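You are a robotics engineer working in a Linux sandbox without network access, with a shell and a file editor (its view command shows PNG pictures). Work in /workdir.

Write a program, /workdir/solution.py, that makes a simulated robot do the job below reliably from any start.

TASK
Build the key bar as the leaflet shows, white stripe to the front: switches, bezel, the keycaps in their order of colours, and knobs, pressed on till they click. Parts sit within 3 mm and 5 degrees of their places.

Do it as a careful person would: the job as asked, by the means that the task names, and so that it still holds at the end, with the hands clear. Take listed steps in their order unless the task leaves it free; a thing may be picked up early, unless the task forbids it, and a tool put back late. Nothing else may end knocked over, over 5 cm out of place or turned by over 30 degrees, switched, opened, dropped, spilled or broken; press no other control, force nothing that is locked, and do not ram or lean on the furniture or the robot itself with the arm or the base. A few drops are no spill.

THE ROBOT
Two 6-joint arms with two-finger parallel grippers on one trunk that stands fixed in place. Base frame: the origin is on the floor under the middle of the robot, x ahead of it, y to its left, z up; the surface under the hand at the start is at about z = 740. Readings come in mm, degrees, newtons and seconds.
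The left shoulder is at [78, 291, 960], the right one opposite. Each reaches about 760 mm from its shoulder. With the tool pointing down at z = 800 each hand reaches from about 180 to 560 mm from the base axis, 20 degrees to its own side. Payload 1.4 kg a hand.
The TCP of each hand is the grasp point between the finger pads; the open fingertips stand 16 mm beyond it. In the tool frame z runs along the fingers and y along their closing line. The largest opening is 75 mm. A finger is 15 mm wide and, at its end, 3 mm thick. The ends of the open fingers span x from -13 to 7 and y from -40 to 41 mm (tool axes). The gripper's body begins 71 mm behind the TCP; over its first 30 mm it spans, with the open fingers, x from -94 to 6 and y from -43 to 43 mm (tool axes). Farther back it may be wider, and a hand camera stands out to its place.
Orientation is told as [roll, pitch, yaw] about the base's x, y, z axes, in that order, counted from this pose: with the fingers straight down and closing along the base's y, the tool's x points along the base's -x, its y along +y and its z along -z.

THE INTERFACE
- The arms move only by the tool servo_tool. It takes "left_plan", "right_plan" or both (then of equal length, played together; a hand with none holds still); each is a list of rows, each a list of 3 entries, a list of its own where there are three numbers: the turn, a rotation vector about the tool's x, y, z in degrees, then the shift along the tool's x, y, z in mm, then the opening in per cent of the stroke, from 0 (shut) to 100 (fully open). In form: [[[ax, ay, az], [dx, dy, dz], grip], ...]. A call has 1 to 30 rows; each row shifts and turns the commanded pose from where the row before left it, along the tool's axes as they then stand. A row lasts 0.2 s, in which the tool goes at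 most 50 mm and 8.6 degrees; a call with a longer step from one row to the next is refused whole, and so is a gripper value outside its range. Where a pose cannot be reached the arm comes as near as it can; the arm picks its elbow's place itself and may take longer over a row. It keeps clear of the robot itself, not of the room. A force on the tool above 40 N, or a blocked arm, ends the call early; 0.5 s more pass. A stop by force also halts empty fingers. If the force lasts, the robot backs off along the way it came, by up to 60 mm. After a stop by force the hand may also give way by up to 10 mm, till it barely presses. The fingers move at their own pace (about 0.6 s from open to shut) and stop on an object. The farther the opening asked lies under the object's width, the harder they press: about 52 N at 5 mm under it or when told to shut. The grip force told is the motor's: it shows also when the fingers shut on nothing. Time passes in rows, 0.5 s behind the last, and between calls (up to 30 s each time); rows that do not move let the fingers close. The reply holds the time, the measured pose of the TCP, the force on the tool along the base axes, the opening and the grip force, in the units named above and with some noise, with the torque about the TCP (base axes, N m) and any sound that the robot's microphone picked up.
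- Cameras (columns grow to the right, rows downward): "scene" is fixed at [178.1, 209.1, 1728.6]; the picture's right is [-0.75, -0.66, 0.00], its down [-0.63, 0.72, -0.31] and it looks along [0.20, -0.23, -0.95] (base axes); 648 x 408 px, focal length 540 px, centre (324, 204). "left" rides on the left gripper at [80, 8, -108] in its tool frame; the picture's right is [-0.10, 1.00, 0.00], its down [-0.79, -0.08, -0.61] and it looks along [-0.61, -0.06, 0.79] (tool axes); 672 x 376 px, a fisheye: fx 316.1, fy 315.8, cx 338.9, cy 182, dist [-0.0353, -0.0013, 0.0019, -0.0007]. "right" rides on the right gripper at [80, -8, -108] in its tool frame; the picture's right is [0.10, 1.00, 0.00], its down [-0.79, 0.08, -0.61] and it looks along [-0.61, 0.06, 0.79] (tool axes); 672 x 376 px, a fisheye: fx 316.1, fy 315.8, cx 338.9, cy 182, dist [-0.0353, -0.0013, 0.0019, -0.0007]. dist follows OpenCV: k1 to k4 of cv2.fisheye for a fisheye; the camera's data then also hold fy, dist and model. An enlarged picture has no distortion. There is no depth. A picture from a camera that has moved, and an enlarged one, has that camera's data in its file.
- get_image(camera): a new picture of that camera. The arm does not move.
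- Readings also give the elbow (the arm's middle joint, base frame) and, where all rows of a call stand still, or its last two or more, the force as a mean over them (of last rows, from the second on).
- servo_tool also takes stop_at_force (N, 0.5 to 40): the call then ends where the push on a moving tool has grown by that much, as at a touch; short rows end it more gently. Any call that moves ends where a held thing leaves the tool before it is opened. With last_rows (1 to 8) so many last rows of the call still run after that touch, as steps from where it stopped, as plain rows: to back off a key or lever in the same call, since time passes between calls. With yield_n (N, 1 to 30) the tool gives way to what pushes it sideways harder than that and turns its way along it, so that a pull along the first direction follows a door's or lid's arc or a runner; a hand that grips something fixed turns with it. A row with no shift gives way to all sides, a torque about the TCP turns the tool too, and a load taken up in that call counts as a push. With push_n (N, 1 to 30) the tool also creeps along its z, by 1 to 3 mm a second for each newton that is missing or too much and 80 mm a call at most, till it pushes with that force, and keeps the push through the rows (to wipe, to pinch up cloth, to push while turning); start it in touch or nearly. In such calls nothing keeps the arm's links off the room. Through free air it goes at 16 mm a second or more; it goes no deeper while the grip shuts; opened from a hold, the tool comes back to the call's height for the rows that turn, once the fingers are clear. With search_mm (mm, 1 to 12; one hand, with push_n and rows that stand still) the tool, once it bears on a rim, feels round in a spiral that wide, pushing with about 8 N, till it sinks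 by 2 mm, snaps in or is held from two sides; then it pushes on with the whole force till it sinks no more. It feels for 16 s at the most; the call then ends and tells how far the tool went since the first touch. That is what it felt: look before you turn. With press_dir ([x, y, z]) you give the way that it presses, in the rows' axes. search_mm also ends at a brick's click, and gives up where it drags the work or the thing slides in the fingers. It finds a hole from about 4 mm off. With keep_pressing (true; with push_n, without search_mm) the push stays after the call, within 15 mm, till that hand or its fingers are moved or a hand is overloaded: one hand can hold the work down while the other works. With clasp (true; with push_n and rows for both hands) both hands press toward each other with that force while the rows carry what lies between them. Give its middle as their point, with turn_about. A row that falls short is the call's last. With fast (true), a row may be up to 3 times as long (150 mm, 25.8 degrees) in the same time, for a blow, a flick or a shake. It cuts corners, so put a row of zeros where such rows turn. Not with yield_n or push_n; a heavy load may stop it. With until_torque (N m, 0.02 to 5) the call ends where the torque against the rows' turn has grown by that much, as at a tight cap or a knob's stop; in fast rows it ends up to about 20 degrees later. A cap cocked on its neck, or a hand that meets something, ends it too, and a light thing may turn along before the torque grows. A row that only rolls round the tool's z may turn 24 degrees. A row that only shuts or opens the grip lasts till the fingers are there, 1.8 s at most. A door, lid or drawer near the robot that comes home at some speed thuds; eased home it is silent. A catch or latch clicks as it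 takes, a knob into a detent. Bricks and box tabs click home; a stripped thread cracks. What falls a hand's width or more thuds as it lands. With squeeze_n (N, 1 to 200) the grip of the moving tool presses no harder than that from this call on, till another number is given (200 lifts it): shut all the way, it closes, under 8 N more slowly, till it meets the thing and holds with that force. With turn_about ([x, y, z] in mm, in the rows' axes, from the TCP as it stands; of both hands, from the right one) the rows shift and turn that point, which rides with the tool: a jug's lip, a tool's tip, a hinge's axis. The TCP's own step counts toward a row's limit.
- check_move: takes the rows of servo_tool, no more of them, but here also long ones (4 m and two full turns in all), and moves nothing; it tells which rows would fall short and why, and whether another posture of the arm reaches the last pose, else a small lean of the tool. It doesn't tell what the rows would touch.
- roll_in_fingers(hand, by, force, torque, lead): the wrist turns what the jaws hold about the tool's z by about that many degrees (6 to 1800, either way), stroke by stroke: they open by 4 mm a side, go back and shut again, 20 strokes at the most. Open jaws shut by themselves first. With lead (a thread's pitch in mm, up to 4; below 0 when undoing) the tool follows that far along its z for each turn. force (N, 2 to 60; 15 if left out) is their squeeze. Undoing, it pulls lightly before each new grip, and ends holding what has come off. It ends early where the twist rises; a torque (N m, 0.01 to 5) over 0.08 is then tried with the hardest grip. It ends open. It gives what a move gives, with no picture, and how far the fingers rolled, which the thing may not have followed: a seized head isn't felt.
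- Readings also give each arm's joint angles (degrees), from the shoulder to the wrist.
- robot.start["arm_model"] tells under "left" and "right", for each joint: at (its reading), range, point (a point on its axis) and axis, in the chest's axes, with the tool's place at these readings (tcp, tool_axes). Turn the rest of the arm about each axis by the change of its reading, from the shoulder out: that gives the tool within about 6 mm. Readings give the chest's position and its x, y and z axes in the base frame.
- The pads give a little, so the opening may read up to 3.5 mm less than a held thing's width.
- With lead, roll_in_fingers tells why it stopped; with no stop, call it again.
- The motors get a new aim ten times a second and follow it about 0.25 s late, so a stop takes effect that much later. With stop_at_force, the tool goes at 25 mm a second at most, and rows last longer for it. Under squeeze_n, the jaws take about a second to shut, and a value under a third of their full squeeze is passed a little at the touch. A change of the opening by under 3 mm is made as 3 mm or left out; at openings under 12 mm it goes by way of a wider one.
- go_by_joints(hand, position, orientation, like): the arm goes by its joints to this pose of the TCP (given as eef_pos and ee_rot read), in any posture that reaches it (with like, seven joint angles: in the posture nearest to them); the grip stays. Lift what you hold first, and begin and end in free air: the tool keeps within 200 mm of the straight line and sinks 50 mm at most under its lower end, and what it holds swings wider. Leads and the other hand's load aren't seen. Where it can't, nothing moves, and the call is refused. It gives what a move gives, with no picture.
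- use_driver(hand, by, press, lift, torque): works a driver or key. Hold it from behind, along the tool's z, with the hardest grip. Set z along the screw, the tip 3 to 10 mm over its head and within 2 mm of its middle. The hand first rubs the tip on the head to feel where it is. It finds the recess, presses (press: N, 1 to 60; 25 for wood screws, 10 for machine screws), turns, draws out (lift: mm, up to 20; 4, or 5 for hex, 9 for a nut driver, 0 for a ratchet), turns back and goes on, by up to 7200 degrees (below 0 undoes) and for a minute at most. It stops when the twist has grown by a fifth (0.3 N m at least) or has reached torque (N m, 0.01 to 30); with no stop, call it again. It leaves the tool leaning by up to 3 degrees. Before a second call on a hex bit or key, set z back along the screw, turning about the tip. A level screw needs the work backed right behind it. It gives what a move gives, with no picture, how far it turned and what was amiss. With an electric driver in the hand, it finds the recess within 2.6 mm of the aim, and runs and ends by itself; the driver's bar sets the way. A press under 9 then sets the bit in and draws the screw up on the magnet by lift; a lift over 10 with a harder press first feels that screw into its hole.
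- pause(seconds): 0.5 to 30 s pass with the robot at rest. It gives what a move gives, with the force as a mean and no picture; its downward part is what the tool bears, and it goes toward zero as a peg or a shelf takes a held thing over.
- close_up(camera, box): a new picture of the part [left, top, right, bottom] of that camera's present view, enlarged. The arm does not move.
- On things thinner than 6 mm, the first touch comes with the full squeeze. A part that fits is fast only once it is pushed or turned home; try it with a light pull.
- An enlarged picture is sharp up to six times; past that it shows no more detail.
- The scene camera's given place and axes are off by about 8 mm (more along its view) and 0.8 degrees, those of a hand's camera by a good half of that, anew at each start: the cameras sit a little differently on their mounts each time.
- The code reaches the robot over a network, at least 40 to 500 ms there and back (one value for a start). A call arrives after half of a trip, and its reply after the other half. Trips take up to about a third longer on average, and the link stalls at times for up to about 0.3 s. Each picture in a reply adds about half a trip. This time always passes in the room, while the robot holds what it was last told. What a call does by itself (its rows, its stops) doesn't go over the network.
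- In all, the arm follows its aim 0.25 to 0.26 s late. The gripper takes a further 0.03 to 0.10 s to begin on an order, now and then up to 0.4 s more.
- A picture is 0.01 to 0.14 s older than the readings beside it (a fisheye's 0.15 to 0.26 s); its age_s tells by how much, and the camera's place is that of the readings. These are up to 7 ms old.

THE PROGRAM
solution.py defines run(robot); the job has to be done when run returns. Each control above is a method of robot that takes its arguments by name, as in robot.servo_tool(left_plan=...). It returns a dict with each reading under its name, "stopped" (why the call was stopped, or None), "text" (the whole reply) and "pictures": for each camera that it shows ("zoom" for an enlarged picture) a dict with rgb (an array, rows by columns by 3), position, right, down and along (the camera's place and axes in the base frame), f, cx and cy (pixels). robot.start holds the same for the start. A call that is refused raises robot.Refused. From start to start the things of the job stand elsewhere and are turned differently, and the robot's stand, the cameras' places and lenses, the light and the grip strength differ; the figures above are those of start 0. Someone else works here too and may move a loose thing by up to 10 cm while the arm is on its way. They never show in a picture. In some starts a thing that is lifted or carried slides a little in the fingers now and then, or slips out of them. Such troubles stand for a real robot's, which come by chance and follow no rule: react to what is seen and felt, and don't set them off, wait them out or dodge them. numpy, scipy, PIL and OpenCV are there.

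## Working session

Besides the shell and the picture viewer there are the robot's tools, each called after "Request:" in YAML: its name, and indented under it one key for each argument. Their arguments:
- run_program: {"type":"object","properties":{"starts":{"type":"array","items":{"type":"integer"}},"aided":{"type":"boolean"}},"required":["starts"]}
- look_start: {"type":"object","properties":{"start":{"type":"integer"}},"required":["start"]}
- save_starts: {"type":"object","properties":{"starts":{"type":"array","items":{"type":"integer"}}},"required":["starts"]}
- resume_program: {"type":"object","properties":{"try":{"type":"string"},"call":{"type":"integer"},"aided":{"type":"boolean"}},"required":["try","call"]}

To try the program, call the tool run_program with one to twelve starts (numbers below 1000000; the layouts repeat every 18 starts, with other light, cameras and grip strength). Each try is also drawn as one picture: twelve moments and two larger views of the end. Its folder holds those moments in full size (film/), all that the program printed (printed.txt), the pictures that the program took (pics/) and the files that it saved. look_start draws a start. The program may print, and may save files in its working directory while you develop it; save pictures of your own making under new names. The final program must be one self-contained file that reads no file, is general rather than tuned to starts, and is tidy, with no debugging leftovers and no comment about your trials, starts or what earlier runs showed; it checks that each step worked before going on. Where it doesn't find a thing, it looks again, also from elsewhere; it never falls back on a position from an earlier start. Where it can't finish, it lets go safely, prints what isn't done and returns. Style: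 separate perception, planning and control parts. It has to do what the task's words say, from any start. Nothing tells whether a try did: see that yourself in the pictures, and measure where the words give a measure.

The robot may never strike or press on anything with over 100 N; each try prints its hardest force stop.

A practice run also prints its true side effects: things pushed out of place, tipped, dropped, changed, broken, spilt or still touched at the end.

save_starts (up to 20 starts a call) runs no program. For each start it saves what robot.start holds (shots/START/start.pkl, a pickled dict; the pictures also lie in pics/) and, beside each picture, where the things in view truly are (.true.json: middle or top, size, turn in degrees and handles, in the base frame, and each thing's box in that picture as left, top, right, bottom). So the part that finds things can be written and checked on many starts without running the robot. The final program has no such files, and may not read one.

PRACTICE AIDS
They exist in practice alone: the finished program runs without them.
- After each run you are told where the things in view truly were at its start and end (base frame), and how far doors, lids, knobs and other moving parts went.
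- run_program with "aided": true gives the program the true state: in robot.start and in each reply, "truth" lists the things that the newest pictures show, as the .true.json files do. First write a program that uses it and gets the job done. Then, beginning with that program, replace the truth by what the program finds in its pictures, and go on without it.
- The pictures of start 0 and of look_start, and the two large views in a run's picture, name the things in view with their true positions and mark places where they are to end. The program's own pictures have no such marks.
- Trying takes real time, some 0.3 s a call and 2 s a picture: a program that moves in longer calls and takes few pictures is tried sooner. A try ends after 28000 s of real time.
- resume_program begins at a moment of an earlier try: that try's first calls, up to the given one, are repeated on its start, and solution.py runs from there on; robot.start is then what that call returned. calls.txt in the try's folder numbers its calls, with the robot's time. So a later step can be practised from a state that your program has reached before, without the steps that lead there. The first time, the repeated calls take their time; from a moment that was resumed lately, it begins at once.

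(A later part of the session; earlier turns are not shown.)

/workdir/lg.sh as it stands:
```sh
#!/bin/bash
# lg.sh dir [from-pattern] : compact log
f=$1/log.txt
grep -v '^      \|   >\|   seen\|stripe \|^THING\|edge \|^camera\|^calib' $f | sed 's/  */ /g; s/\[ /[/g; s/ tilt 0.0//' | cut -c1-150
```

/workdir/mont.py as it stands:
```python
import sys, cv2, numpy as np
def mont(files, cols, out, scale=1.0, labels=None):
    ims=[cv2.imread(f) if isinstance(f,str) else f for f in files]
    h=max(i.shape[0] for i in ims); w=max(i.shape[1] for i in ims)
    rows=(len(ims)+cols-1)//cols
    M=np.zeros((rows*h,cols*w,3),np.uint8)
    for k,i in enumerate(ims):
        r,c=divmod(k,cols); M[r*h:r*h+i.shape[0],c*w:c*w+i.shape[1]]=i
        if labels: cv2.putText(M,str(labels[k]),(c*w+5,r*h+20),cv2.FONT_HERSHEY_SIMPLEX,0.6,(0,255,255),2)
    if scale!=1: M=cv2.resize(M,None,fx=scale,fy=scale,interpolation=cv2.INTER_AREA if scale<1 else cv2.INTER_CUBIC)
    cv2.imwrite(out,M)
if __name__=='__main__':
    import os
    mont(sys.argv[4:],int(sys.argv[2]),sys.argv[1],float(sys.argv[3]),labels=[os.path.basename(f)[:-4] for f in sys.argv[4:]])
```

```bash
cd /workdir && cat runs/037_start9/printed.txt; ./lg.sh runs/037_start9 | grep -v "^ held\|aim\|farther\|rivals\|^ bar\|inspect\|hoist" | cut -c1-140 | tail -60; grep THING runs/037_start9/log.txt | tail -12
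```

```text
Setback: the switch cannot be taken as planned.
Setback: no way was found to move the switch.
Setback: the switch cannot be taken as planned.
Setback: the switch is not where it was.
Setback: no way was found to move the switch.
Setback: no way was found to move the switch.
Setback: no way was found to move the switch.
Not done: switch, bezel, red keycap, orange keycap, yellow keycap, green keycap, blue keycap, white keycap, knob, knob
 pick miss [-0.97 0.85 1.05 0.27 -0.13 0.18]
 set down [-0.17 -0.26 -0.68 -0.04 -0.34 0.19] 0.2
 touch down [-3.83 -2.35 -2.36 -0.43 0.35 0.19] 3.3
 located switch [0.88 -0.49 -0.87 -0.35 0.24 0.27] 0.72 100
PLAN 0.0 last [405.54 -102.85 757.51] yaw 90.0 tilt 1.0
TAKE switch [486.23 -71.38 744.6 ] yaw -59.5 right x 0 tilt 0 joints [23.23 63.49 60.4 56.79 89.49 82.77]
 located switch [-1.47 1.06 -3.07 0.92 0.8 0.06] 0.83 126
 located switch [-0.35 0.23 -0.45 -0.36 -0.1 0.29] 0.73 110
 pick miss [0.47 -1.74 0.45 0.12 -0.48 -0.25]
 located case [1.08 -1.03 0.89 -0.28 -0.03 0.12] 0.9 510
SEAT 4 switch 429.6
SETBACK no way was found to move the switch
work spot [406.41 -98.8 760. ] yaw -90.7 10.1 stay 10.1
SEAT 4 switch 511.3
PLAN 4.4 stage [402. 64. 744.6] yaw -135.0
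TAKE switch [525.04 57.61 752.3 ] yaw -171.1 left x 0 tilt 20 joints [26.59 64.07 55.85 49.2 74.34 -52.89]
 located switch [-1.7 -0.35 -2.02 0.04 0.6 -0.15] 0.92 144
 located switch [0.66 0.69 0.09 -0.45 -0. 0.32] 0.83 96
 pick miss [-3. 0.49 -0.86 0.22 -0.11 -0.21]
 located switch [-0.17 -0.14 -0.51 -0.26 0.18 -0.18] 0.92 113
 pick miss [1.18 -1.21 2.16 -0.12 -0.72 -0.01]
 located switch [0.88 0.86 0.55 0.09 -0.47 0.52] 0.86 97
 pick miss [-2.08 0.22 -2.93 0.05 -0.41 -0.44]
 located switch [-0.15 0.5 -0.51 -0.12 0.33 -0.31] 0.92 113
 pick miss [0.63 -0.89 1.86 -0.04 -0.52 -0.09]
 located switch [-0.04 -0.15 0.05 -0.03 0.07 -0.31] 0.9 108
 pick miss [0.47 -0.28 -0.52 -0.06 -0.52 0.12]
 set down [0.63 0.49 0.7 0. 0.1 0.4 ] 4.6
 touch down [0.63 0.49 0.7 0. 0.1 0.4 ] 4.6
 located switch [0.46 -0.83 3.32 -0.21 0.41 -0.24] 0.8 111
PLAN 0.2 last [406.08 -127.38 760. ] yaw -0.7
TAKE switch [405.4 61.23 744.6 ] yaw -134.8 right x 0 tilt 0 joints [41.26 67.57 51.87 61.05 89.3 86.09]
 located switch [-6.42 11.83 -3.7 0.75 0.94 -0.12] 0.86 131
SETBACK the switch cannot be taken as planned
work spot [406.41 -98.8 760. ] yaw -90.7 4.7 stay 4.7
SEAT 4 switch 564.1
PLAN 0.3 last [406.08 -127.38 760. ] yaw -0.7
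TAKE switch [397.72 73.87 744.6 ] yaw -135.0 right x 0 tilt 0 joints [42.9 68.47 50.02 61.98 89.29 87.84]
 located switch [1.4 -1.17 -3.25 0.74 0.96 -0.09] 0.82 125
 located switch [1.32 -1.66 -0.37 -0.35 -0.35 -0.28] 0.74 110
 pick miss [-2.91 1.62 -1.85 0.06 0.14 -0.22]
 located switch [-0.58 0.02 -0.33 -0.07 0.23 0.07] 0.76 112
 pick miss [0.47 0.2 2.1 0.21 0.14 -0.69]
 located switch [0.01 0.97 -0.22 -0.49 -0.21 -0.1 ] 0.75 111
 pick miss [1.24 0.09 0.49 0.28 -0.08 -0.6 ]
 located case [1.75 3.09 -2.03 -0.89 0.14 0.35] 0.83 532
SEAT 5 switch 608.0
PLAN 7.9 stage [402.28 64.49 745.81] yaw -120.0 tilt 12.0
TAKE switch [472.74 -16.95 748.26] yaw -56.3 tilt 93.1 left x 0 tilt 40 joints [42.79 49.04 96.52 -0.08 109.72 24.91]
 located switch [-3. -3.54 3.32 0.85 -7.53 1.01] 0.54 86
SETBACK the switch is not where it was
work spot [408.33 -102.03 760. ] yaw -89.7 7.8 stay 7.8
SEAT 5 switch 697.9
SETBACK no way was found to move the switch
work spot [408.08 -100.5 760. ] yaw -89.7 7.4 stay 7.4
SEAT 5 switch 770.6
SETBACK no way was found to move the switch
work spot [405.72 -99.02 760. ] yaw -89.7 7.6 stay 7.6
SEAT 5 switch 853.9
SETBACK no way was found to move the switch
THING case [ 408.08 -100.5   760.  ] yaw -89.7 tilt 0.0 740.0
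THING white keycap [ 448.86 -224.63  740.  ] yaw -157.0 tilt 0.0 740.0
THING yellow keycap [ 477.84 -120.47  740.  ] yaw -80.1 tilt 0.0 740.0
THING red keycap [ 374.4  -259.14  740.  ] yaw 2.7 tilt 0.0 740.0
THING blue keycap [ 530.39 -159.5   740.  ] yaw -74.9 tilt 0.0 740.0
THING green keycap [ 514.29 -212.56  740.  ] yaw -80.8 tilt 0.0 740.0
THING orange keycap [ 440.32 -289.78  740.  ] yaw -28.4 tilt 0.0 740.0
THING knob [ 577.64 -237.17  740.  ] yaw -12.8 tilt 0.0 740.0
THING knob [ 579.34 -302.34  740.  ] yaw -25.4 tilt 0.0 740.0
THING bezel [750.34  10.32 740.  ] yaw -95.6 tilt 0.0 740.0
THING switch [471.69 -12.89 748.11] yaw 15.0 tilt 93.8 740.0
THING case [405.72 -99.02 760.  ] yaw -89.7 tilt 0.0 740.0
```

```bash
cd /workdir && cat runs/037_start15/printed.txt; ./lg.sh runs/037_start15 | grep -v "aim\|farther\|rivals\|^ bar\|inspect" | cut -c1-140 | head -50; grep -n "left the" runs/037_start15/log.txt | cut -c1-200; ls runs/037_start15/film
```

```text
Setback: the green keycap is not where it was.
Setback: the right arm stopped in row 6 (right hand): the held thing left the tool; the commanded pose is now the measured one.
Setback: the case and its stripe were not found.
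Setback: the case and its stripe were not found.
Not done: switch, switch, switch, switch, switch, switch, bezel, red keycap, orange keycap, yellow keycap, green keycap, blue keycap, white keycap, knob, knob
work spot [340. -10. 760.] yaw -90.0 27.5 stay 44.5
TAKE green keycap [365.93 -41.95 740. ] yaw -62.7 left x 0 tilt 0 joints [42.81 59.82 69.24 52.01 89.92 70.12]
 located green keycap [0. 0. 0. 0. 0. 10.] 0.0 0
SETBACK the green keycap is not where it was
work spot [340. -10. 760.] yaw -90.0 27.5 stay 43.6
TAKE green keycap [336.82 -89.26 740. ] yaw 26.1 right x 0 tilt 0 joints [36.42 43.17 101.29 36.65 89.54 10.36]
 located green keycap [2.72 2.12 -0.46 0.07 -0.03 0.72] 1.0 84
 located green keycap [-0.37 -0.31 0.13 0.01 0.11 0.02] 0.99 89
 pick miss [1.94 0.43 0.43 0.04 -0.09 -0.49]
 hoist short 2.2
 held [-0.03 0.01 0.2 -0.16 0.05 -0.21] 0.99 49 
 held [-0.02 -0. 0.19 -0.19 0.11 -0.25] 0.99 49 
 held [0.04 -0. 0.18 -0.11 0.12 -0.27] 0.99 49 
 set down [0.15 0.91 0.07 -0.02 0.25 -0.26] 6.5
 touch down [0.15 0.91 0.07 -0.02 0.25 -0.26] 6.5
 located green keycap [-0.36 -0.21 1.5 -0.26 0.06 -0.04] 1.0 83
PLAN 0.9 last [340. -10. 760.] yaw -90.0
TAKE case [527.55 -120.94 760. ] yaw -90.4 right x 0 tilt 0 joints [25.62 71.9 44.09 65.2 89.76 -64.02]
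 located case [-2.77 0.38 -1.46 0. -0.15 0.07] 0.94 785
 located case [-1.66 1.7 0.35 -0.05 -0.05 0.12] 0.95 701
 pick miss [1.78 -0.88 3.56 0.07 -0.18 0.16]
 located case [1.26 0.42 -1.12 0.3 -0.23 0.05] 0.96 682
 pick miss [-0.46 0.16 -0.13 0.26 -0.38 0.31]
 hoist short 13.2
 held [-0.08 -0.02 0.92 -0.54 -0.28 -0.29] 0.87 562 
SETBACK the right arm stopped in row 6 (right hand): the held thing left the tool; the commanded pose is now the measured one
399:      199.3 r n11 [408.9 -33.5 834.9] F [ 0. -0.  0.] w 0.0 ['stopped in row 6 (right hand): the held thing left the tool; the commanded pose is now the measured one']
400:SETBACK the right arm stopped in row 6 (right hand): the held thing left the tool; the commanded pose is now the measured one
00_0s.png
01_23s.png
02_43s.png
03_69s.png
04_103s.png
05_126s.png
06_179s.png
07_212s.png
08_265s.png
09_335s.png
10_396s.png
11_480s.png
```

```bash
cd /workdir && sed -n 385,420p runs/037_start15/log.txt | cut -c1-150; grep -n "case" runs/037_start15/log.txt | sed -n 20,50p | cut -c1-120; python3 mont.py view/b.png 2 1.0 runs/037_start15/film/06_179s.png runs/037_start15/film/11_480s.png runs/037_start9/film/10*.png runs/037_start9/film/11*.png
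```

```text
   located case [-1.66  1.7   0.35 -0.05 -0.05  0.12] 0.95 701
   > 158_locate
   pick miss [ 1.78 -0.88  3.56  0.07 -0.18  0.16]
      192.8 r n10 [ 522.9 -117.4  760.1] F [ 4.  1. -1.] w 61.6 
      trim [ 1.08  0.29 -1.25] [-1.88 -0.09 -2.09]
   located case [ 1.26  0.42 -1.12  0.3  -0.23  0.05] 0.96 682
   > 159_locate
   pick miss [-0.46  0.16 -0.13  0.26 -0.38  0.31]
      194.7 r n2 [ 522.2 -117.6  759.4] F [-3. -2.  0.] w 48.1 
      195.9 r n3 [ 519.7 -121.2  778.1] F [-2. -0. -6.] w 48.1 
   hoist short 13.2
      196.9 r n2 [ 521.1 -120.7  789.9] F [-0.  0. -6.] w 48.1 
   held [-0.08 -0.02  0.92 -0.54 -0.28 -0.29] 0.87 562 
   > 160_held
      199.3 r n11 [408.9 -33.5 834.9] F [ 0. -0.  0.] w 0.0 ['stopped in row 6 (right hand): the held thing left the tool; the commanded pose is now t
SETBACK the right arm stopped in row 6 (right hand): the held thing left the tool; the commanded pose is now the measured one
      200.4 r n2 [409.4 -34.2 834.8] F [-0. -1.  0.] w 10.0 
      201.6 r n3 [409.  -35.3 867.8] F [-1.  0. -1.] w 10.0 
      204.8 r n13 [ 295.9 -243.7 1005.4] F [ 3. -0.  1.] w 0.0 
   > 161_view
   seen [532.71 251.65] 752.6 bezel -> bezel 0.78 649 0
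   > 162_seen
   seen [ 274.25 -111.25] 740.0 red keycap -> red keycap 1.0 80 0
   > 163_seen
   seen [ 270.5 -181. ] 740.0 green keycap -> green keycap 1.0 78 0
   > 164_seen
   seen [ 383.   -165.25] 740.0 blue keycap -> blue keycap 1.0 79 0
   > 165_seen
   seen [274.7  -28.32] 740.0 yellow keycap -> yellow keycap 1.0 87 1
   > 166_seen
   seen [ 332.   -180.25] 740.0 orange keycap -> orange keycap 1.0 76 0
   > 167_seen
   seen [ 443.75 -270.25] 740.0 switch -> white keycap 0.93 81 1
   > 168_seen
      210.9 r n5 [ 268.1 -111.9  984. ] F [-2. -3. -1.] w 0.0 
   > 169_view
463:   seen [469.82 -93.26] 740.0 case -> None 0.0 0 0
495:   seen [473.81 -96.6 ] 740.0 case -> None 0.0 0 0
503:   seen [476.19 -97.04] 740.0 case -> None 0.0 0 0
539:   seen [473.31 -90.32] 740.0 case -> None 0.0 0 0
570:   seen [478.1 -75.3] 740.0 case -> None 0.0 0 0
610:   seen [477.82 -57.14] 740.0 case -> case 0.58 502 5
635:SETBACK the case and its stripe were not found
674:   seen [472.41 -58.51] 740.0 case -> None 0.0 0 0
680:   seen [480.46 -66.35] 740.0 case -> None 0.0 0 0
690:   seen [476.47 -60.71] 740.0 case -> None 0.0 0 0
699:   seen [ 469.26 -100.19] 740.0 case -> None 0.0 0 0
733:   seen [476.49 -93.34] 740.0 case -> None 0.0 0 0
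741:   seen [480.55 -96.99] 740.0 case -> None 0.0 0 0
755:   seen [474.03 -96.69] 740.0 case -> None 0.0 0 0
809:   seen [478.46 -80.03] 740.0 case -> None 0.0 0 0
831:   seen [476.86 -59.42] 740.0 case -> case 0.56 488 5
853:SETBACK the case and its stripe were not found
```

View /workdir/view/b.png

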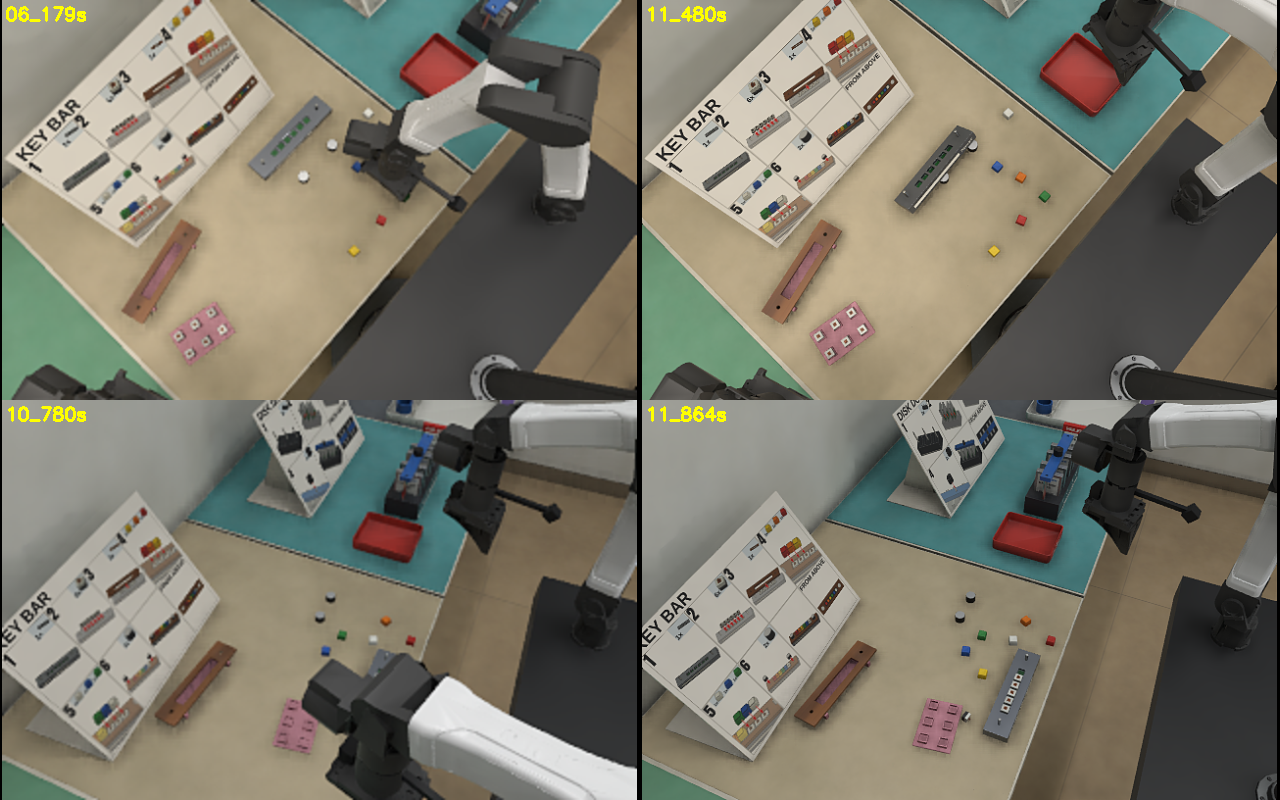

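```bash
cd /workdir && for d in runs/03[2-7]_*; do f=$d/log.txt; [ -f $f ] || continue; awk -v d=$d '/^TAKE/{n++; t=$0} /left the tool/&&/^   /{print d, "LOST pick#" n, substr(t,1,60), "|", substr($0,1,50)} /has slipped/{print d,"SLIPPED",n,t} /SLID/{print d,"SLID pick#" n, substr(t,6,14), $0}' $f | sed 's/  */ /g' | cut -c1-170; done; for s in 28 16 23 21 24 14 17; do echo "== $s"; cat runs/037_start$s/printed.txt | cut -c1-110; done
```

```text
runs/034_start1 SLID pick#6 switch [415.17 held [ 0.27 0.11 1.51 0.2 2.64 -0.4 ] 0.88 86 SLID
runs/035_start19 SLID pick#10 red keycap [ 4 held [-0. 1.09 0.42 -1.42 -0.32 -0.32] 1.0 45 SLID
runs/035_start19 SLID pick#17 knob [ 538.9 held [-1.1 -0.11 1.18 0.29 -0.11 -0.14] 0.2 24 SLID
runs/035_start5 SLID pick#7 switch [487.18 held [-0.18 -2.22 1.24 -3.27 -0.9 0.96] 0.79 70 SLID
runs/035_start9 SLID pick#2 case [ 685.25 held [-0.13 -3.67 -0.73 -0.72 0.42 -2.13] 0.85 491 SLID
runs/035_start9 SLID pick#2 case [ 685.25 held [-0.16 -4.52 0.12 -0.58 -0.06 -3.26] 0.79 484 SLID
runs/036_start10 SLID pick#4 switch [538.46 held [-0.47 -0.08 1.34 0.09 -2.95 -0.25] 0.84 80 SLID
runs/036_start10 SLID pick#6 switch [547.36 held [-0.05 0.59 2. -2.16 -0.18 -0.7 ] 0.83 81 SLID
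runs/036_start10 SLID pick#9 switch [487.08 held [-1.35 0.19 2.15 0.11 3.38 -0.21] 0.8 71 SLID
runs/036_start10 LOST pick#9 TAKE switch [487.08 153.97 744.6 ] yaw -75.6 tilt 0.0 left x | 787.0 l n30 [486.5 144.1 823.4] F [ 1. -1. 
runs/036_start11 SLID pick#8 switch [455.92 held [ 0.05 -1.01 0.43 -2.92 0.22 0.08] 0.87 81 SLID
runs/036_start11 SLID pick#11 red keycap [ 3 held [-0.04 -0.13 -1.77 0.23 -0.3 -0.29] 0.92 43 SLID
runs/036_start11 SLID pick#11 red keycap [ 3 held [-0.02 0.08 -3.01 -1.19 -0.15 0.05] 0.86 36 SLID
runs/036_start2 SLID pick#7 switch [513.01 held [-0.13 -0.84 2.71 -3.58 -0.02 0.13] 0.85 72 SLID
runs/036_start2 LOST pick#9 TAKE bezel [448.15 263.96 740. ] yaw 179.8 tilt 0.0 left x | 385.9 l n18 [435.8 240.5 818.9] F [-0. 0. 
runs/036_start2 SLID pick#13 yellow keycap held [-0.93 0.39 0.73 -0.52 -1.21 -0.27] 0.82 41 SLID
runs/036_start6 SLID pick#1 yellow keycap held [-0.01 1.15 0.26 -1.72 -0.48 -0.58] 0.96 46 SLID
runs/036_start6 SLID pick#4 switch [486.33 held [-0.94 -0.02 -0.09 -0.14 0.01 -0.12] 0.76 72 SLID
runs/036_start6 SLID pick#6 switch [526.08 held [-1.38 0.02 0.7 0.04 3.41 -0.06] 0.87 80 SLID
runs/036_start6 SLID pick#7 switch [518.32 held [ 0.02 0.41 0.85 -0.78 -0.38 -0.12] 0.67 64 SLID
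runs/036_start6 SLID pick#9 switch [558.64 held [-0.9 0.07 -0.42 0.06 -1.45 -0.44] 0.79 67 SLID
runs/036_start6 SLID pick#10 bezel [657.15 held [ 0.11 -0.62 2.61 -0.17 -0.01 -0.17] 0.93 486 SLID
runs/036_start6 SLID pick#12 red keycap [ 5 held [ 0.99 0.1 2.01 -1.71 3.25 -0.95] 0.92 51 SLID
runs/036_start6 SLID pick#12 red keycap [ 5 held [ 0.32 -0.1 1.75 -0.6 10.14 0.92] 0.93 51 SLID
runs/036_start6 SLID pick#12 red keycap [ 5 held [ 0.08 -0. -2.56 0.18 -14.52 -0.51] 0.96 53 SLID
runs/036_start8 SLID pick#23 yellow keycap held [ 0.58 0.07 1.5 -0.69 1.39 -0.05] 0.98 45 SLID
runs/037_start12 SLID pick#6 switch [457.75 held [-0.9 0.09 3.17 -1.15 3.43 1.44] 0.84 83 SLID
runs/037_start12 SLID pick#8 switch [494.49 held [-0.35 -1.83 3.12 -2.97 -2.81 7.01] 0.6 64 SLID
runs/037_start12 SLID pick#9 switch [466.17 held [-0.08 0.28 2.92 -2.84 0.14 0.3 ] 0.83 78 SLID
runs/037_start12 SLID pick#15 red keycap [ 4 held [ 0.24 -0.02 2.19 -4.4 0.77 -3.59] 0.8 44 SLID
runs/037_start13 SLID pick#13 orange keycap held [-0.28 0.05 -0.08 2.32 -0.09 -0.44] 0.7 34 SLID
runs/037_start14 SLID pick#7 switch [311.97 held [ 0.24 0.08 2.07 -0.14 -0.65 -0.2 ] 1.0 65 SLID
runs/037_start14 SLID pick#9 switch [349.51 held [ 1.95 0.16 3.5 -0.4 -2.67 -0.12] 0.81 77 SLID
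runs/037_start14 SLID pick#18 knob [607.69 - held [ 1.9 -1.38 1.72 1.08 0.31 0.44] 0.7 73 SLID
runs/037_start15 LOST pick#3 TAKE case [ 527.55 -120.94 760. ] yaw -90.4 tilt 0.0 right | 199.3 r n11 [408.9 -33.5 834.9] F [ 0. -0. 
runs/037_start16 SLID pick#3 switch [464.14 held [ 1. 0.01 0.05 0.11 -0.3 -0.29] 0.77 51 SLID
runs/037_start16 SLID pick#7 switch [426.44 held [-0.01 1.24 0.03 -0.02 -0.03 -0.52] 0.66 61 SLID
runs/037_start16 SLID pick#12 orange keycap held [ 0.03 2.66 -2.07 0.14 -1.58 1.02] 0.24 13 SLID
runs/037_start16 SLID pick#13 orange keycap held [0.01 0.16 2.31 2.17 0.24 0.26] 0.85 23 SLID
runs/037_start16 SLID pick#17 green keycap [ held [ 1.44 0.03 0.38 -0.04 0.88 0.4 ] 0.99 48 SLID
runs/037_start16 SLID pick#21 knob [491.23 held [ 1.06 -0.24 0.82 -0.4 0.1 0.02] 0.73 78 SLID
runs/037_start16 SLID pick#24 knob [ 731.77 held [-1.24 -0.08 0.73 0.92 -1.07 0.09] 0.7 85 SLID
runs/037_start16 SLID pick#25 knob [ 540.92 held [-0.2 -1.24 0.22 0.04 -0.48 0.05] 0.69 77 SLID
runs/037_start17 SLID pick#15 green keycap [ held [-0.02 -1.4 2.92 0.92 0.01 -0.07] 0.99 50 SLID
runs/037_start17 SLID pick#19 knob [507.18 - held [ 0.2 0.56 5.15 -0.01 0.19 -0.11] 0.82 89 SLID
runs/037_start21 SLID pick#1 case [584.56 held [ 0.39 -0.03 -0.04 -0.22 0.38 -0.41] 0.85 800 SLID
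runs/037_start21 SLID pick#5 switch [437.04 held [ 0. 0.57 0.16 -1.23 -0.04 -0.31] 0.99 67 SLID
runs/037_start21 SLID pick#13 orange keycap held [ 1. 0.05 -1.34 0.39 -1.63 -0.34] 0.71 33 SLID
runs/037_start21 SLID pick#20 knob [ 653.83 held [ 1.84 0.15 1.08 0.1 -0.37 0.25] 0.73 80 SLID
runs/037_start23 SLID pick#21 white keycap [ held [ 0.35 -1.13 1.76 0.07 0.37 -1.9 ] 0.73 38 SLID
runs/037_start23 SLID pick#21 white keycap [ held [-0.15 0.33 -2.52 0.93 -0.37 -0.31] 0.46 23 SLID
runs/037_start23 SLID pick#21 white keycap [ held [ 0.77 -2.4 3.22 0.13 -0.51 -0.3 ] 0.57 32 SLID
runs/037_start24 SLID pick#7 switch [516.78 held [-1.32 0.46 2.18 -0.96 2.42 0.51] 0.82 86 SLID
runs/037_start24 SLID pick#8 switch [536.25 held [-0.05 0.36 1.11 -2.36 0.08 -0.1 ] 0.83 73 SLID
runs/037_start24 SLID pick#12 red keycap [ 5 held [ 0.37 0.07 0.53 0.36 -7.24 -1.15] 0.7 39 SLID
runs/037_start24 SLID pick#14 yellow keycap held [ 0.16 -0.29 -0. 0.32 2.84 -0.19] 0.67 34 SLID
runs/037_start24 SLID pick#17 white keycap [ held [ 1.24 0.02 -1.23 0.22 -3.71 -0.89] 0.72 36 SLID
runs/037_start24 SLID pick#18 knob [ 678.81 held [ 1.93 0.89 0.49 0.25 -1.28 -0.11] 0.67 66 SLID
runs/037_start28 SLID pick#19 knob [641.95 held [-3.12 -0.08 0.38 0.71 -0.88 -0.21] 0.65 72 SLID
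runs/037_start28 SLID pick#23 knob [470.07 held [-0.88 0.13 1.01 -0.19 0.02 0.26] 0.82 92 SLID
runs/037_start9 SLID pick#2 case [ 682.61 held [-0.13 -3.53 0. -0.91 0.27 -2.14] 0.85 501 SLID
runs/037_start9 SLID pick#6 switch [533.7 held [ 0.15 -1.9 2.06 -0.98 0.14 -0. ] 0.7 66 SLID
runs/037_start9 SLID pick#13 switch [397.72 held [ 0.19 0.25 2.73 -2.23 -0.29 0.67] 0.86 80 SLID
== 28
Setback: the knob cannot be taken as planned.
Setback: the white keycap is not on its seat.
Setback: the white keycap is not on its seat.
The key bar is built.
== 16
Setback: the orange keycap does not sit in the fingers as it should.
Setback: the knob did not go on.
Setback: the knob is not where it was.
Setback: the knob cannot be taken as planned.
The key bar is built.
== 23
Setback: the switch is not where it was.
Setback: the switch is not where it was.
Setback: the switch is not where it was.
The key bar is built.
== 21
Setback: the case cannot be taken as planned.
The key bar is built.
== 24
Setback: the knob cannot be taken as planned.
The key bar is built.
== 14
The key bar is built.
== 17
The key bar is built.
```

```bash
cd /workdir && python3 st.py runs/037_start{21,24,28,14,16,17,23,12,13,9}; cat st.py
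```

```text
start21 0:2p3l@12 1:3p3l@13 2:2p3l@14 3:1p3l@14 4:3p3l@12 5:2p3l@11 6:7p2l 7:3p2l@17 8:2p4l@19 9:2p2l@24 10:1p2l@24 11:2p2l@25 12:3p2l@12 13:5p4l@15 14:5p2l@18
start24 0:2p2l@7 1:1p5l@13 2:2p2l@13 3:1p9l@12 4:2p6l@13 5:1p7l@6 6:4p2l 7:2p2l@19 8:1p2l@14 9:2p3l@18 10:1p4l@19 11:2p2l@21 12:3p2l@19 13:4p3l@18 14:0p-1l! 14:3p4l@16
start28 0:1p3l@12 1:1p2l@13 2:1p2l@13 3:2p3l@14 4:1p3l@12 5:2p6l@14 6:3p2l 7:1p2l@14 8:4p2l@16 9:1p3l@11 10:2p2l@14 11:2p2l@11 12:1p3l@21 13:6p2l@19 14:3p-1l! 14:1p4l@15! 12:0p-1l! 12:0p-1l
start14 0:1p3l@14 1:1p3l@9 2:1p2l@6 3:1p2l@11 4:1p8l@13 5:2p5l@12 6:1p2l 7:2p3l@13 8:2p2l@16 9:2p2l@12 10:1p2l@17 11:1p3l@19 12:2p3l@17 13:1p2l@19 14:6p2l@16
start16 0:2p5l@11 1:2p7l@11 2:1p4l@13 3:1p3l@12 4:1p6l@12 5:1p5l@13 6:6p2l 7:2p2l@12 8:2p-1l! 8:1p2l@22 9:5p2l@18 10:4p2l@13 11:1p3l@11 12:2p3l@19 13:3p18l! 13:1p6l@15 14:4p-1l! 14:0p-1l! 14:5p9l@19
start17 0:1p2l@8 1:3p3l@8 2:1p3l@14 3:2p2l@7 4:2p4l@15 5:1p8l@13 6:1p3l 7:1p2l@15 8:2p2l@23 9:1p3l@22 10:2p2l@16 11:1p2l@10 12:1p2l@17 13:2p4l@17 14:1p2l@16
start23 0:1p3l@12 1:2p5l@11 2:3p4l@11 3:1p5l@6 4:1p3l@12 5:2p-1l! 5:0p-1l! 5:0p-1l! 5:3p3l@14 6:4p3l 7:1p2l@10 8:1p2l@19 9:4p2l@11 10:1p2l@23 11:1p2l@22 12:2p3l@22 13:4p6l@19 14:3p2l@17
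start12 0:3p2l@12 1:1p3l@11 2:3p4l@12 3:1p6l@11 4:5p7l@13 5:1p18l! 5:5p8l@8 6:0p-1l! 6:8p-1l! 6:8p-1l! 6:9p2l 7:1p2l! 7:0p-1l! 7:0p-1l! 7:0p-1l!
start13 0:1p4l@12 1:2p3l@12 2:2p3l@12 3:1p3l@8 4:1p4l@7 5:2p-1l! 5:2p3l@8 6:4p16l 7:3p2l@17 8:1p2l@15 9:2p3l! 9:0p-1l! 9:0p-1l! 9:0p-1l!
_start9 0:2p5l@13 1:2p6l@13 2:3p-1l! 2:2p3l@12 3:2p5l@12 4:0p-1l! 4:5p-1l! 4:3p5l@11 5:0p-1l! 5:0p-1l! 5:0p-1l! 5:0p-1l!
import sys,re,glob
for d in sys.argv[1:]:
    seat=None; out=[]; n=0; picks=0; force=''
    for l in open(d+'/log.txt'):
        if l.startswith('SEAT'):
            if seat is not None: out.append(f'{seat}:{picks}p{n}l{force}')
            seat=l.split()[1]; n=-1; picks=0; force=''
        elif 'SIGHT' in l: n+=1
        elif 'pick miss' in l: picks+=1
        elif 'snap' in l and l.startswith('      '): force+='@'+re.search(r'F \[.* (-?\d+)\.?\]',l).group(1)
        elif l.startswith('SETBACK'): force+='!'
    out.append(f'{seat}:{picks}p{n}l{force}'); print(d[-7:],' '.join(out))
```

```bash
cd /workdir && echo "== 28"; grep -A1 "inspect white" runs/037_start28/log.txt | cut -c1-120; echo "== 16"; awk '/SEAT 8/,/SETBACK/' runs/037_start16/log.txt | grep -v "trim" | head -30 | cut -c1-130; ./lg.sh runs/037_start16 | awk '/SEAT 13/,/SETBACK/' | grep -v "aim\|farther" | head -56 | cut -c1-100
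```

```text
== 28
   inspect white keycap [-0.5   0.22  0.84  0.77 -0.42  0.71] 0.87 51 bar 0.86
   > 283_inspect
--
   inspect white keycap [-1.97  0.93  3.96  3.75 -1.12  0.86] 0.88 50 bar 0.97
   > 340_inspect
--
   inspect white keycap [-0.48  0.2   0.94  0.61 -0.53  0.72] 0.83 48 bar 0.88
   > 379_inspect
--
   inspect white keycap [-0.48  0.19  1.02  0.61 -0.78  0.73] 0.81 46 bar 0.97
   > 380_inspect
--
   inspect white keycap [-1.93  0.94  3.88  3.78 -1.21  0.94] 0.87 50 bar 0.94
   > 392_inspect
--
   inspect white keycap [-0.42  0.15  0.84  0.4  -0.44  0.66] 0.9 52 bar 0.95
   > 429_inspect
--
   inspect white keycap [-0.46  0.15  0.92  0.46 -0.47  0.69] 0.95 54 bar 0.97
   > 430_inspect
--
   inspect white keycap [-0.48  0.15  0.92  0.38 -0.44  0.63] 0.88 50 bar 0.98
   > 442_inspect
== 16
SEAT 8 orange keycap 465.5
PLAN 5.9 stage [490.  86. 740.] yaw -105.0 tilt 0.0
TAKE orange keycap [ 679.75 -143.2   740.  ] yaw -90.6 tilt 0.0 right x 0 tilt 48 joints [ 17.3   68.34  62.69   3.33 103.08  12.3
      470.6 r n18 [ 669.6 -150.   789.8] F [-0. -0.  1.] w 30.4 
   located orange keycap [-0.56 -1.99  0.22  0.12  0.16  0.21] 1.0 71
   > 248_locate
      473.8 r n10 [ 667.8 -149.5  760.2] F [-1.  1.  0.] w 30.4 
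   located orange keycap [-0.49  1.03  0.62 -0.06 -0.18  0.24] 0.96 60
   > 249_locate
   pick miss [ 0.24  0.4   4.03 -0.1  -0.12 -0.67]
      476.8 r n10 [ 667.3 -149.1  755.8] F [-2. -0.  1.] w 30.4 
   located orange keycap [ 0.27  0.69 -0.22  0.05 -0.14  0.2 ] 0.98 60
   > 250_locate
   pick miss [-0.56  0.11 -0.16 -0.1  -0.13 -0.67]
      478.8 r n2 [ 667.3 -148.7  756. ] F [-1. -0.  2.] w 17.3 
      480.1 r n3 [ 662.6 -150.3  777.8] F [-0. -0. -1.] w 17.3 
   hoist short 10.2
   held [-0.16 -0.09  0.11 -0.2   0.13  1.17] 0.96 54 
   > 251_held
      483.6 r n13 [481.8  85.  790.5] F [ 0. -0.  0.] w 17.3 
   held [-0.05 -0.15  0.15 -0.32  0.05  0.38] 0.91 51 
   > 252_held
      486.4 r n9 [481.   84.3 758.7] F [-2. -3.  1.] w 17.3 
   held [ 0.03  2.66 -2.07  0.14 -1.58  1.02] 0.24 13 SLID
   > 253_held
SETBACK the orange keycap does not sit in the fingers as it should
SEAT 8 orange keycap 542.2
PLAN 0.0 last [407.1  62.2 766.6] yaw -0.1 tilt 0.0
TAKE orange keycap [487.73  86.94 740.  ] yaw -14.8 tilt 0.0 left x 0 tilt 0 joints [ 31.91  63.52  60.65  56.96  89.74 -72.9 ]
      557.4 l n22 [481.8  82.8 793.5] F [ 1.  0. -0.] w 31.0 
SEAT 13 knob 782.4
PLAN 4.6 last [408.45 112. 764.81] yaw -105.0 tilt 0.5
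TAKE knob [600.49 -221.84 740. ] yaw -176.1 right x 0 tilt 20 joints [8.76 66.64 53.97 40.37 91.59 4
 located knob [-2.77 -0.03 0.01 0. -0.26 -0.2 ] 0.85 137
 located knob [0.05 0.78 0.34 0.1 -0.12 -0.22] 0.81 135
 pick miss [1.21 -0.13 -1.49 0.2 -0.46 0.1 ]
 located knob [-0.39 1.19 -0.24 -0.11 0.1 -0.21] 0.82 135
 pick miss [-2.26 -0.54 -1.07 0.07 -0.17 0.37]
 located knob [0.19 0.25 0.24 -0.01 0.01 0.03] 0.81 134
 pick miss [0.51 -0.07 0.3 0.11 -0.47 0.34]
 hoist short 7.0
 held [0.03 -0.02 0.68 0.01 -0.04 -0.06] 0.77 87 
 rivals [0.56 0.81 0.49 -0. ]
 located case [-0.82 2.37 0.48 0.12 -1.1 0. ] 0.94 345
 held [0.01 -0. 0.66 0.06 -0.05 0.05] 0.78 88 
 bar 1.0 94 SIGHT [-0.8 2.31 45.55 -0.59 0.05 0.51] F -0.9
 held [-0.02 -0.04 0.73 -0.08 -0.01 0.07] 0.74 84 
 bar 0.86 200 SIGHT [-1.19 1.83 10.68 -0.45 0.42 0.39] F 5.3
 held [-0.01 -0.07 0.81 -0.17 0.2 -0.06] 0.74 84 
 bar 0.88 232 SIGHT [0.12 0.29 9.04 -0.62 0.57 0.02] F 2.0
 held [-0.04 -0.07 0.83 -0.18 0.26 -0.1 ] 0.74 83 
 bar 1.0 243 SIGHT [2.26 -0.91 10.52 -0.35 -0.08 0.08] F 6.7
 held [-0.04 -0.07 0.83 -0.15 0.22 -0.01] 0.74 83 
 bar 1.0 233 SIGHT [-1.52 1.29 9.94 -0.18 0.1 0.06] F 6.2
 held [-0.07 -0.07 0.83 -0.14 0.27 -0.06] 0.74 84 
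 bar 0.94 252 SIGHT [1.5 -1.47 10.76 -0.53 -0.07 0.18] F 7.3
 held [-0.07 -0.07 0.79 -0.14 0.03 0.01] 0.75 85 
 bar 0.93 241 SIGHT [-3.83 1.33 10.16 0.23 0.45 0.31] F 5.9
 held [-0.02 -0.07 0.86 -0.16 0.05 -0.1 ] 0.75 85 
 bar 0.88 234 SIGHT [-2.04 0.1 9.43 -0.01 0.31 0.03] F 5.7
 held [-0.01 -0.06 0.87 -0.11 0. -0.02] 0.73 83 
 bar 0.86 200 SIGHT [-0.37 -0.6 9.8 0.26 0.14 0.1 ] F 4.5
 held [-0.03 -0.07 0.87 -0.15 0.02 0.01] 0.75 85 
 bar 0.94 219 SIGHT [2.68 -2.91 11.64 -0.42 -0.48 -0.04] F 8.5
 held [-0. -0.07 0.87 -0.13 -0.1 0.03] 0.74 83 
 bar 0.87 222 SIGHT [-1.65 -0.04 9.66 0.23 0.31 -0.06] F 5.5
 held [-0.04 -0.08 0.91 -0.18 0.05 -0.07] 0.72 81 
 bar 0.95 265 SIGHT [1.99 -1.93 11.12 -0.44 -0.16 -0.42] F 7.1
 held [-0.04 -0.08 0.92 -0.19 0.02 -0.1 ] 0.74 83 
 bar 0.86 200 SIGHT [-1.28 0.56 8.8 0.03 0.31 -0.48] F 5.2
 held [-0.03 -0.07 0.92 -0.17 0.02 -0.05] 0.73 82 
 bar 1.0 220 SIGHT [2.56 0.24 10.28 -0.23 -0.27 0. ] F 6.3
 held [-0.04 -0.09 0.92 -0.22 -0. -0. ] 0.74 83 
 bar 0.93 225 SIGHT [0.23 2.47 10.45 0. 0.16 -0.07] F 5.3
 held [-0.05 -0.08 0.94 -0.22 0.07 -0.11] 0.74 83 
 bar 1.0 241 SIGHT [4. -0.63 10.33 -0.21 -0.33 -0.01] F 8.0
 held [-0.04 -0.1 0.97 -0.28 0.08 -0.1 ] 0.74 83 
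 bar 1.0 255 SIGHT [0.3 2.47 10.27 0.16 0.29 -0.08] F 5.2
 held [-0.07 -0.09 0.96 -0.25 0.07 -0.18] 0.74 83 
 bar 0.94 223 SIGHT [2.87 -1.78 10.46 -0.22 -0.25 0.06] F 8.8
 held [-0.05 -0.1 0.97 -0.28 0.04 -0.15] 0.72 81 
 bar 0.93 232 SIGHT [-1.37 1.48 9.42 -0.06 0.17 -0.14] F 5.3
SETBACK the knob did not go on
SEAT 13 knob 916.9
 rivals [0.28 0.43 0.37 0.33]
 located case [-1.03 -5.2 -0.74 0.05 -0.23 -0.35] 0.81 344
```

```bash
cd /workdir && echo "== 23"; awk '/SEAT 5/,/SEAT 6/' runs/037_start23/log.txt | grep -A1 "^TAKE\|located switch\|^SETBACK\|THING switch" | grep -v "^--\|^      " | cut -c1-130 | head -50; echo "== 13"; ./lg.sh runs/037_start13 | awk '/SEAT 5/,/SEAT 7/' | grep -v "aim\|farther" | cut -c1-100 | head -100
```

```text
== 23
TAKE switch [520.85 148.36 747.67] yaw -112.5 tilt 80.8 left x 0 tilt 30 joints [ 24.58  62.18  64.75  54.23 119.77  90.41]
   located switch [-2.19  0.58  2.08  0.77 -0.67  0.17] 0.85 133
   > 189_locate
   located switch [-0.57  0.49 -0.17 -5.67  2.55 -0.04] 0.98 142
   > 190_locate
   located switch [-0.2  -0.3  -0.4   0.89 -0.48 -0.27] 0.96 141
   > 191_locate
   located switch [14.1  -4.5   2.96  0.03 -0.05  3.05] 0.28 20
   > 197_locate
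SETBACK the switch is not where it was
THING switch [428.19 279.71 744.6 ] yaw -15.1 tilt 0.0 740.0
THING white keycap [ 531.   -227.47  740.  ] yaw -43.9 tilt 0.0 740.0
TAKE switch [428.19 279.71 744.6 ] yaw -15.1 tilt 0.0 left x 0 tilt 0 joints [  4.76  46.99  93.6   40.38  90.12 -10.34]
   located switch [-4.36  3.18  3.14  0.4   0.45  2.84] 0.3 44
   > 237_locate
SETBACK the switch is not where it was
THING switch [428.15 279.87 744.6 ] yaw -105.0 tilt 0.0 740.0
THING bezel [673.38 189.49 752.6 ] yaw -98.0 tilt 0.0 752.6
TAKE switch [428.15 279.87 744.6 ] yaw -105.0 tilt 0.0 left x 0 tilt 0 joints [  4.72  46.99  93.61  40.37  90.12 -10.27]
   located switch [-3.74  3.    1.95  0.68  0.41  0.91] 0.33 50
   > 283_locate
SETBACK the switch is not where it was
THING switch [425.42 280.74 744.6 ] yaw 164.8 tilt 0.0 740.0
THING white keycap [ 531.24 -228.11  740.  ] yaw -133.8 tilt 0.0 740.0
TAKE switch [425.42 280.74 744.6 ] yaw 164.8 tilt 0.0 left x 0 tilt 0 joints [  4.66  46.48  94.58  39.91  90.13 -10.57]
   located switch [-2.14 -1.81  2.16  0.03  1.07 -0.11] 0.86 127
   > 335_locate
   located switch [-0.7   0.43  0.52 -0.22 -0.48 -0.08] 0.82 124
   > 336_locate
   located switch [-0.11 -0.34  0.03 -0.05 -0.11 -0.1 ] 0.81 122
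   > 337_locate
   located switch [ 0.33 -0.16 -0.01  0.07 -0.09  0.05] 0.82 124
   > 338_locate
== 13
SEAT 5 switch 356.9
PLAN 6.7 stage [424.28 41.51 745.81] yaw 120.0 tilt 12.0
TAKE switch [405.77 213.13 748.41] yaw 152.1 tilt 92.4 right x 0 tilt 48 joints [50.12 68.51 61.49 1
 located switch [-5.15 4.99 -0.44 5.17 -4.68 -2.42] 0.78 119
 located switch [0.67 -0.59 -0.04 -0.83 -0.28 -1.35] 0.94 139
 pick miss [0.67 0.82 5.42 0.45 -0.24 1.43]
 located switch [-0.77 0.29 0.31 -1.08 0.47 1.6 ] 0.92 133
 pick miss [-0.69 -1.99 -0.3 -0.08 -0.09 -1.64]
 hoist short 4.7
 held [-0.01 0.12 -0.28 0.23 0.58 -0.96] 0.98 83 
 held [0.02 0.13 -0.41 0.29 0.65 -0.67] 0.99 83 
 held [-0. 0.13 -0.34 0.32 0.71 -0.7 ] 0.98 82 
 set down [1.29 -0.52 3.87 0.15 -0.64 0.22] 1.9
 touch down [0.77 -3.1 3.08 -0.66 -1.02 0.23] 0.7
 located switch [3.98 -4.73 -5.35 -0.27 -0.01 -0.18] 0.27 40
SETBACK the switch is not where it was
work spot [348.3 8.1 760. ] yaw -90.1 12.4 stay 12.4
SEAT 5 switch 495.7
PLAN 0.0 last [348.22 -39.52 760. ] yaw 179.9
TAKE switch [434.4 34.76 744.6 ] yaw -60.1 left x 0 tilt 0 joints [30.82 60.58 65.82 54.63 89.7 60.7
 located switch [-4.57 -3.04 1.95 -0.67 0.93 -0.58] 0.84 124
 located switch [-0.22 1.02 -0.33 0.09 -0.17 0.14] 0.85 126
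 pick miss [0.03 -0.8 2.55 -0.37 -0.4 0.12]
 located switch [1.22 0.38 0.15 0.11 -0.25 0.1 ] 0.87 128
 pick miss [0.19 -0.97 -0.84 -0.4 -0.54 0.12]
 hoist short 3.8
 held [-0.01 -0.1 -0.19 -0.25 0.24 -0.08] 0.79 66 
 rivals [0.53 0.7 0.93 0.78]
 located case [-2.3 1.31 1.51 -0.17 -0. -0.05] 0.9 692
 held [0.02 -0.11 -0.17 -0.29 0.11 -0.18] 0.79 65 
 bar 0.94 299 SIGHT [-1.59 -1.25 35.64 -0.39 0.64 -0.48] F -0.8
 held [-0. -0.1 0.01 0.5 0.17 -0.11] 0.66 54 
 bar 0.97 315 SIGHT [1.44 1.14 5.43 0.32 -1.09 -0.43] F 4.6
 held [0. -0.15 0.04 0.35 0.14 -0.24] 0.75 49 
 bar 0.99 303 SIGHT [-0.18 -0.03 1.25 -0.22 -0.14 -0.56] F 4.8
 held [-0. -0.27 0.1 0.07 0.09 -0.08] 0.98 63 
 bar 0.99 298 SIGHT [-0.25 -0.01 0.49 -0. -0.02 -0.47] F 1.3
 inspect switch [-0.43 -0.01 0.92 0.01 0.43 -0.4 ] 0.99 139 bar 0.99
SEAT 6 bezel 539.5
PLAN 4.7 stage [490. 108. 740.] yaw -90.0
TAKE bezel [605.17 147.02 752.6 ] yaw -68.4 left x -80.3 tilt 20 joints [10.1 60.63 63.59 39.64 100.
 located bezel [-0.72 -2.03 0.51 -0.13 -0.03 0.4 ] 0.84 519
 located bezel [0.08 -1.89 0.72 -0.07 -0.19 -0.09] 0.78 417
 pick miss [-0.15 3.46 4.89 -0.06 -0.33 -0.52]
 located bezel [-0.67 0.2 -0.52 -0.06 0.14 -0.11] 0.77 406
 pick miss [2.27 -1.64 2.37 -0.35 -0.27 0.09]
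 located bezel [0.15 0.39 0.21 0.01 -0.02 0. ] 0.77 398
 pick miss [-0.53 -1.13 -0.91 -0.31 -0.14 0.12]
 hoist short 6.7
 held [-0.03 -0.31 -0.4 0.05 0.25 -0.13] 0.89 425 
 held [-0.03 -0.34 -0.41 0.01 0.23 -0.14] 0.92 443 
 held [-0.03 -0.33 -0.36 0.11 0.24 -0.12] 0.92 442 
 set down [0.18 0.2 1.36 0.19 -0.11 -0.46] 0.2
 touch down [0.1 0.52 1.84 0.28 -0.1 -0.53] 1.3
 located bezel [0.82 0.38 2.04 -0.19 -0.24 0.18] 0.99 642
PLAN 0.0 last [346.3 10.15 761.38] yaw -90.0 tilt 0.1
TAKE bezel [492.77 107.52 740. ] yaw -90.3 left x 0 tilt 0 joints [29.15 64.93 58.64 57.47 89.73 -61
 located bezel [-5.13 1.49 0.51 -0.02 -0.1 -0.31] 0.94 623
 located bezel [0.3 -0.33 -0.05 0.18 -0.08 0.1 ] 0.95 579
 pick miss [-0.54 0.67 1. -0.3 -0.15 -0.52]
 hoist short 5.2
 held [-0.21 0.07 -0.01 -0.21 0.26 0.51] 0.91 522 
 rivals [0.53 0.7 0.71 0.57]
 located case [0.93 -1.67 1.64 -0.07 -0.19 0.02] 0.8 832
 held [-0.16 0.06 0.06 -0.52 0.59 0.5 ] 0.9 518 
 bar 0.96 862 SIGHT [-1.31 -58.83 37.3 -0.79 0.79 -0.18] F -0.5
 held [0.14 0.07 0.05 -0.29 1.42 0.41] 0.76 435 
 bar 0.78 602 SIGHT [-0.84 1.11 16.16 0.22 0.25 -0.27] F 4.6
 held [-0.52 0.07 0.05 -0.21 1.26 0.43] 0.74 428 
 bar 0.74 550 SIGHT [1.77 -0.26 15.13 0.61 -0.07 -0.65] F 4.9
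 held [-0.4 0.07 0.04 -0.26 1.21 0.45] 0.76 439 
 bar 0.74 551 SIGHT [0.58 -0. 15.03 0.36 0.19 -0.55] F 3.5
 held [-0.16 0.03 0.05 -0.02 1.16 0.43] 0.72 413 
 bar 0.74 581 SIGHT [-2.03 -2.25 16.72 0.53 0.41 -0.55] F 5.4
 held [-0.45 0.05 0.07 -0.25 1.3 0.43] 0.75 433 
 bar 0.74 551 SIGHT [0.46 0.2 15.09 0.48 0.26 -0.5 ] F 4.2
 held [-0.43 0.05 0.09 -0.23 1.48 0.42] 0.75 432 
 bar 0.75 562 SIGHT [0.51 0.13 15.13 0.62 0.28 -0.5 ] F 3.3
 held [-0.13 0.04 0.12 -0.25 1.73 0.4 ] 0.76 437 
 bar 0.73 556 SIGHT [-1.07 -1.89 16.75 0.71 0.37 -0.47] F 5.4
 held [-0.28 0.04 0.14 -0.23 1.63 0.39] 0.77 444 
 bar 0.73 556 SIGHT [-0.96 0.06 16.78 0.71 0.41 -0.26] F 5.4
 held [-0.16 0.03 0.16 -0.29 1.7 0.39] 0.74 424 
 bar 0.74 570 SIGHT [-1.07 -0.06 16.81 0.65 0.47 -0.3 ] F 5.3
 held [-0.43 0.05 0.17 -0.29 1.93 0.37] 0.72 415 
 bar 0.72 538 SIGHT [-0.01 1.03 15.66 0.95 0.22 -0.23] F 4.0
 held [-0.37 0.04 0.18 -0.36 1.87 0.38] 0.77 443 
 bar 0.75 570 SIGHT [-1.04 -0.16 16.76 0.79 0.31 -0.33] F 5.0
 held [-0.29 0.03 0.21 -0.25 1.8 0.37] 0.74 430 
 bar 0.73 559 SIGHT [-2.11 -1.24 16.73 0.93 0.31 -0.44] F 4.6
 held [-0.4 0.03 0.18 -0.24 1.71 0.36] 0.74 431 
 bar 0.73 545 SIGHT [1.35 0.01 15.31 0.93 0.34 -0.62] F 3.6
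 held [-0.3 0.02 0.19 -0.14 1.73 0.35] 0.72 419 
 bar 0.72 537 SIGHT [-0.12 -2.07 16.37 0.44 0.04 -0.5 ] F 4.1
 held [-0.42 0.02 0.2 -0.22 1.51 0.34] 0.75 432 
 bar 0.75 561 SIGHT [1.67 -0.11 14.21 0.56 -0.28 -0.47] F 2.1
 held [-0.68 0.09 0.16 -0.34 2.06 0.28] 0.77 437 
 bar 0.77 580 SIGHT [0.38 0.01 -0.14 0.93 0.06 -0.38] F -0.5
 inspect bezel [-0.13 0.11 0.77 -0.28 0.61 -0.16] 0.92 600 bar 0.75
SEAT 7 red keycap 633.0
```

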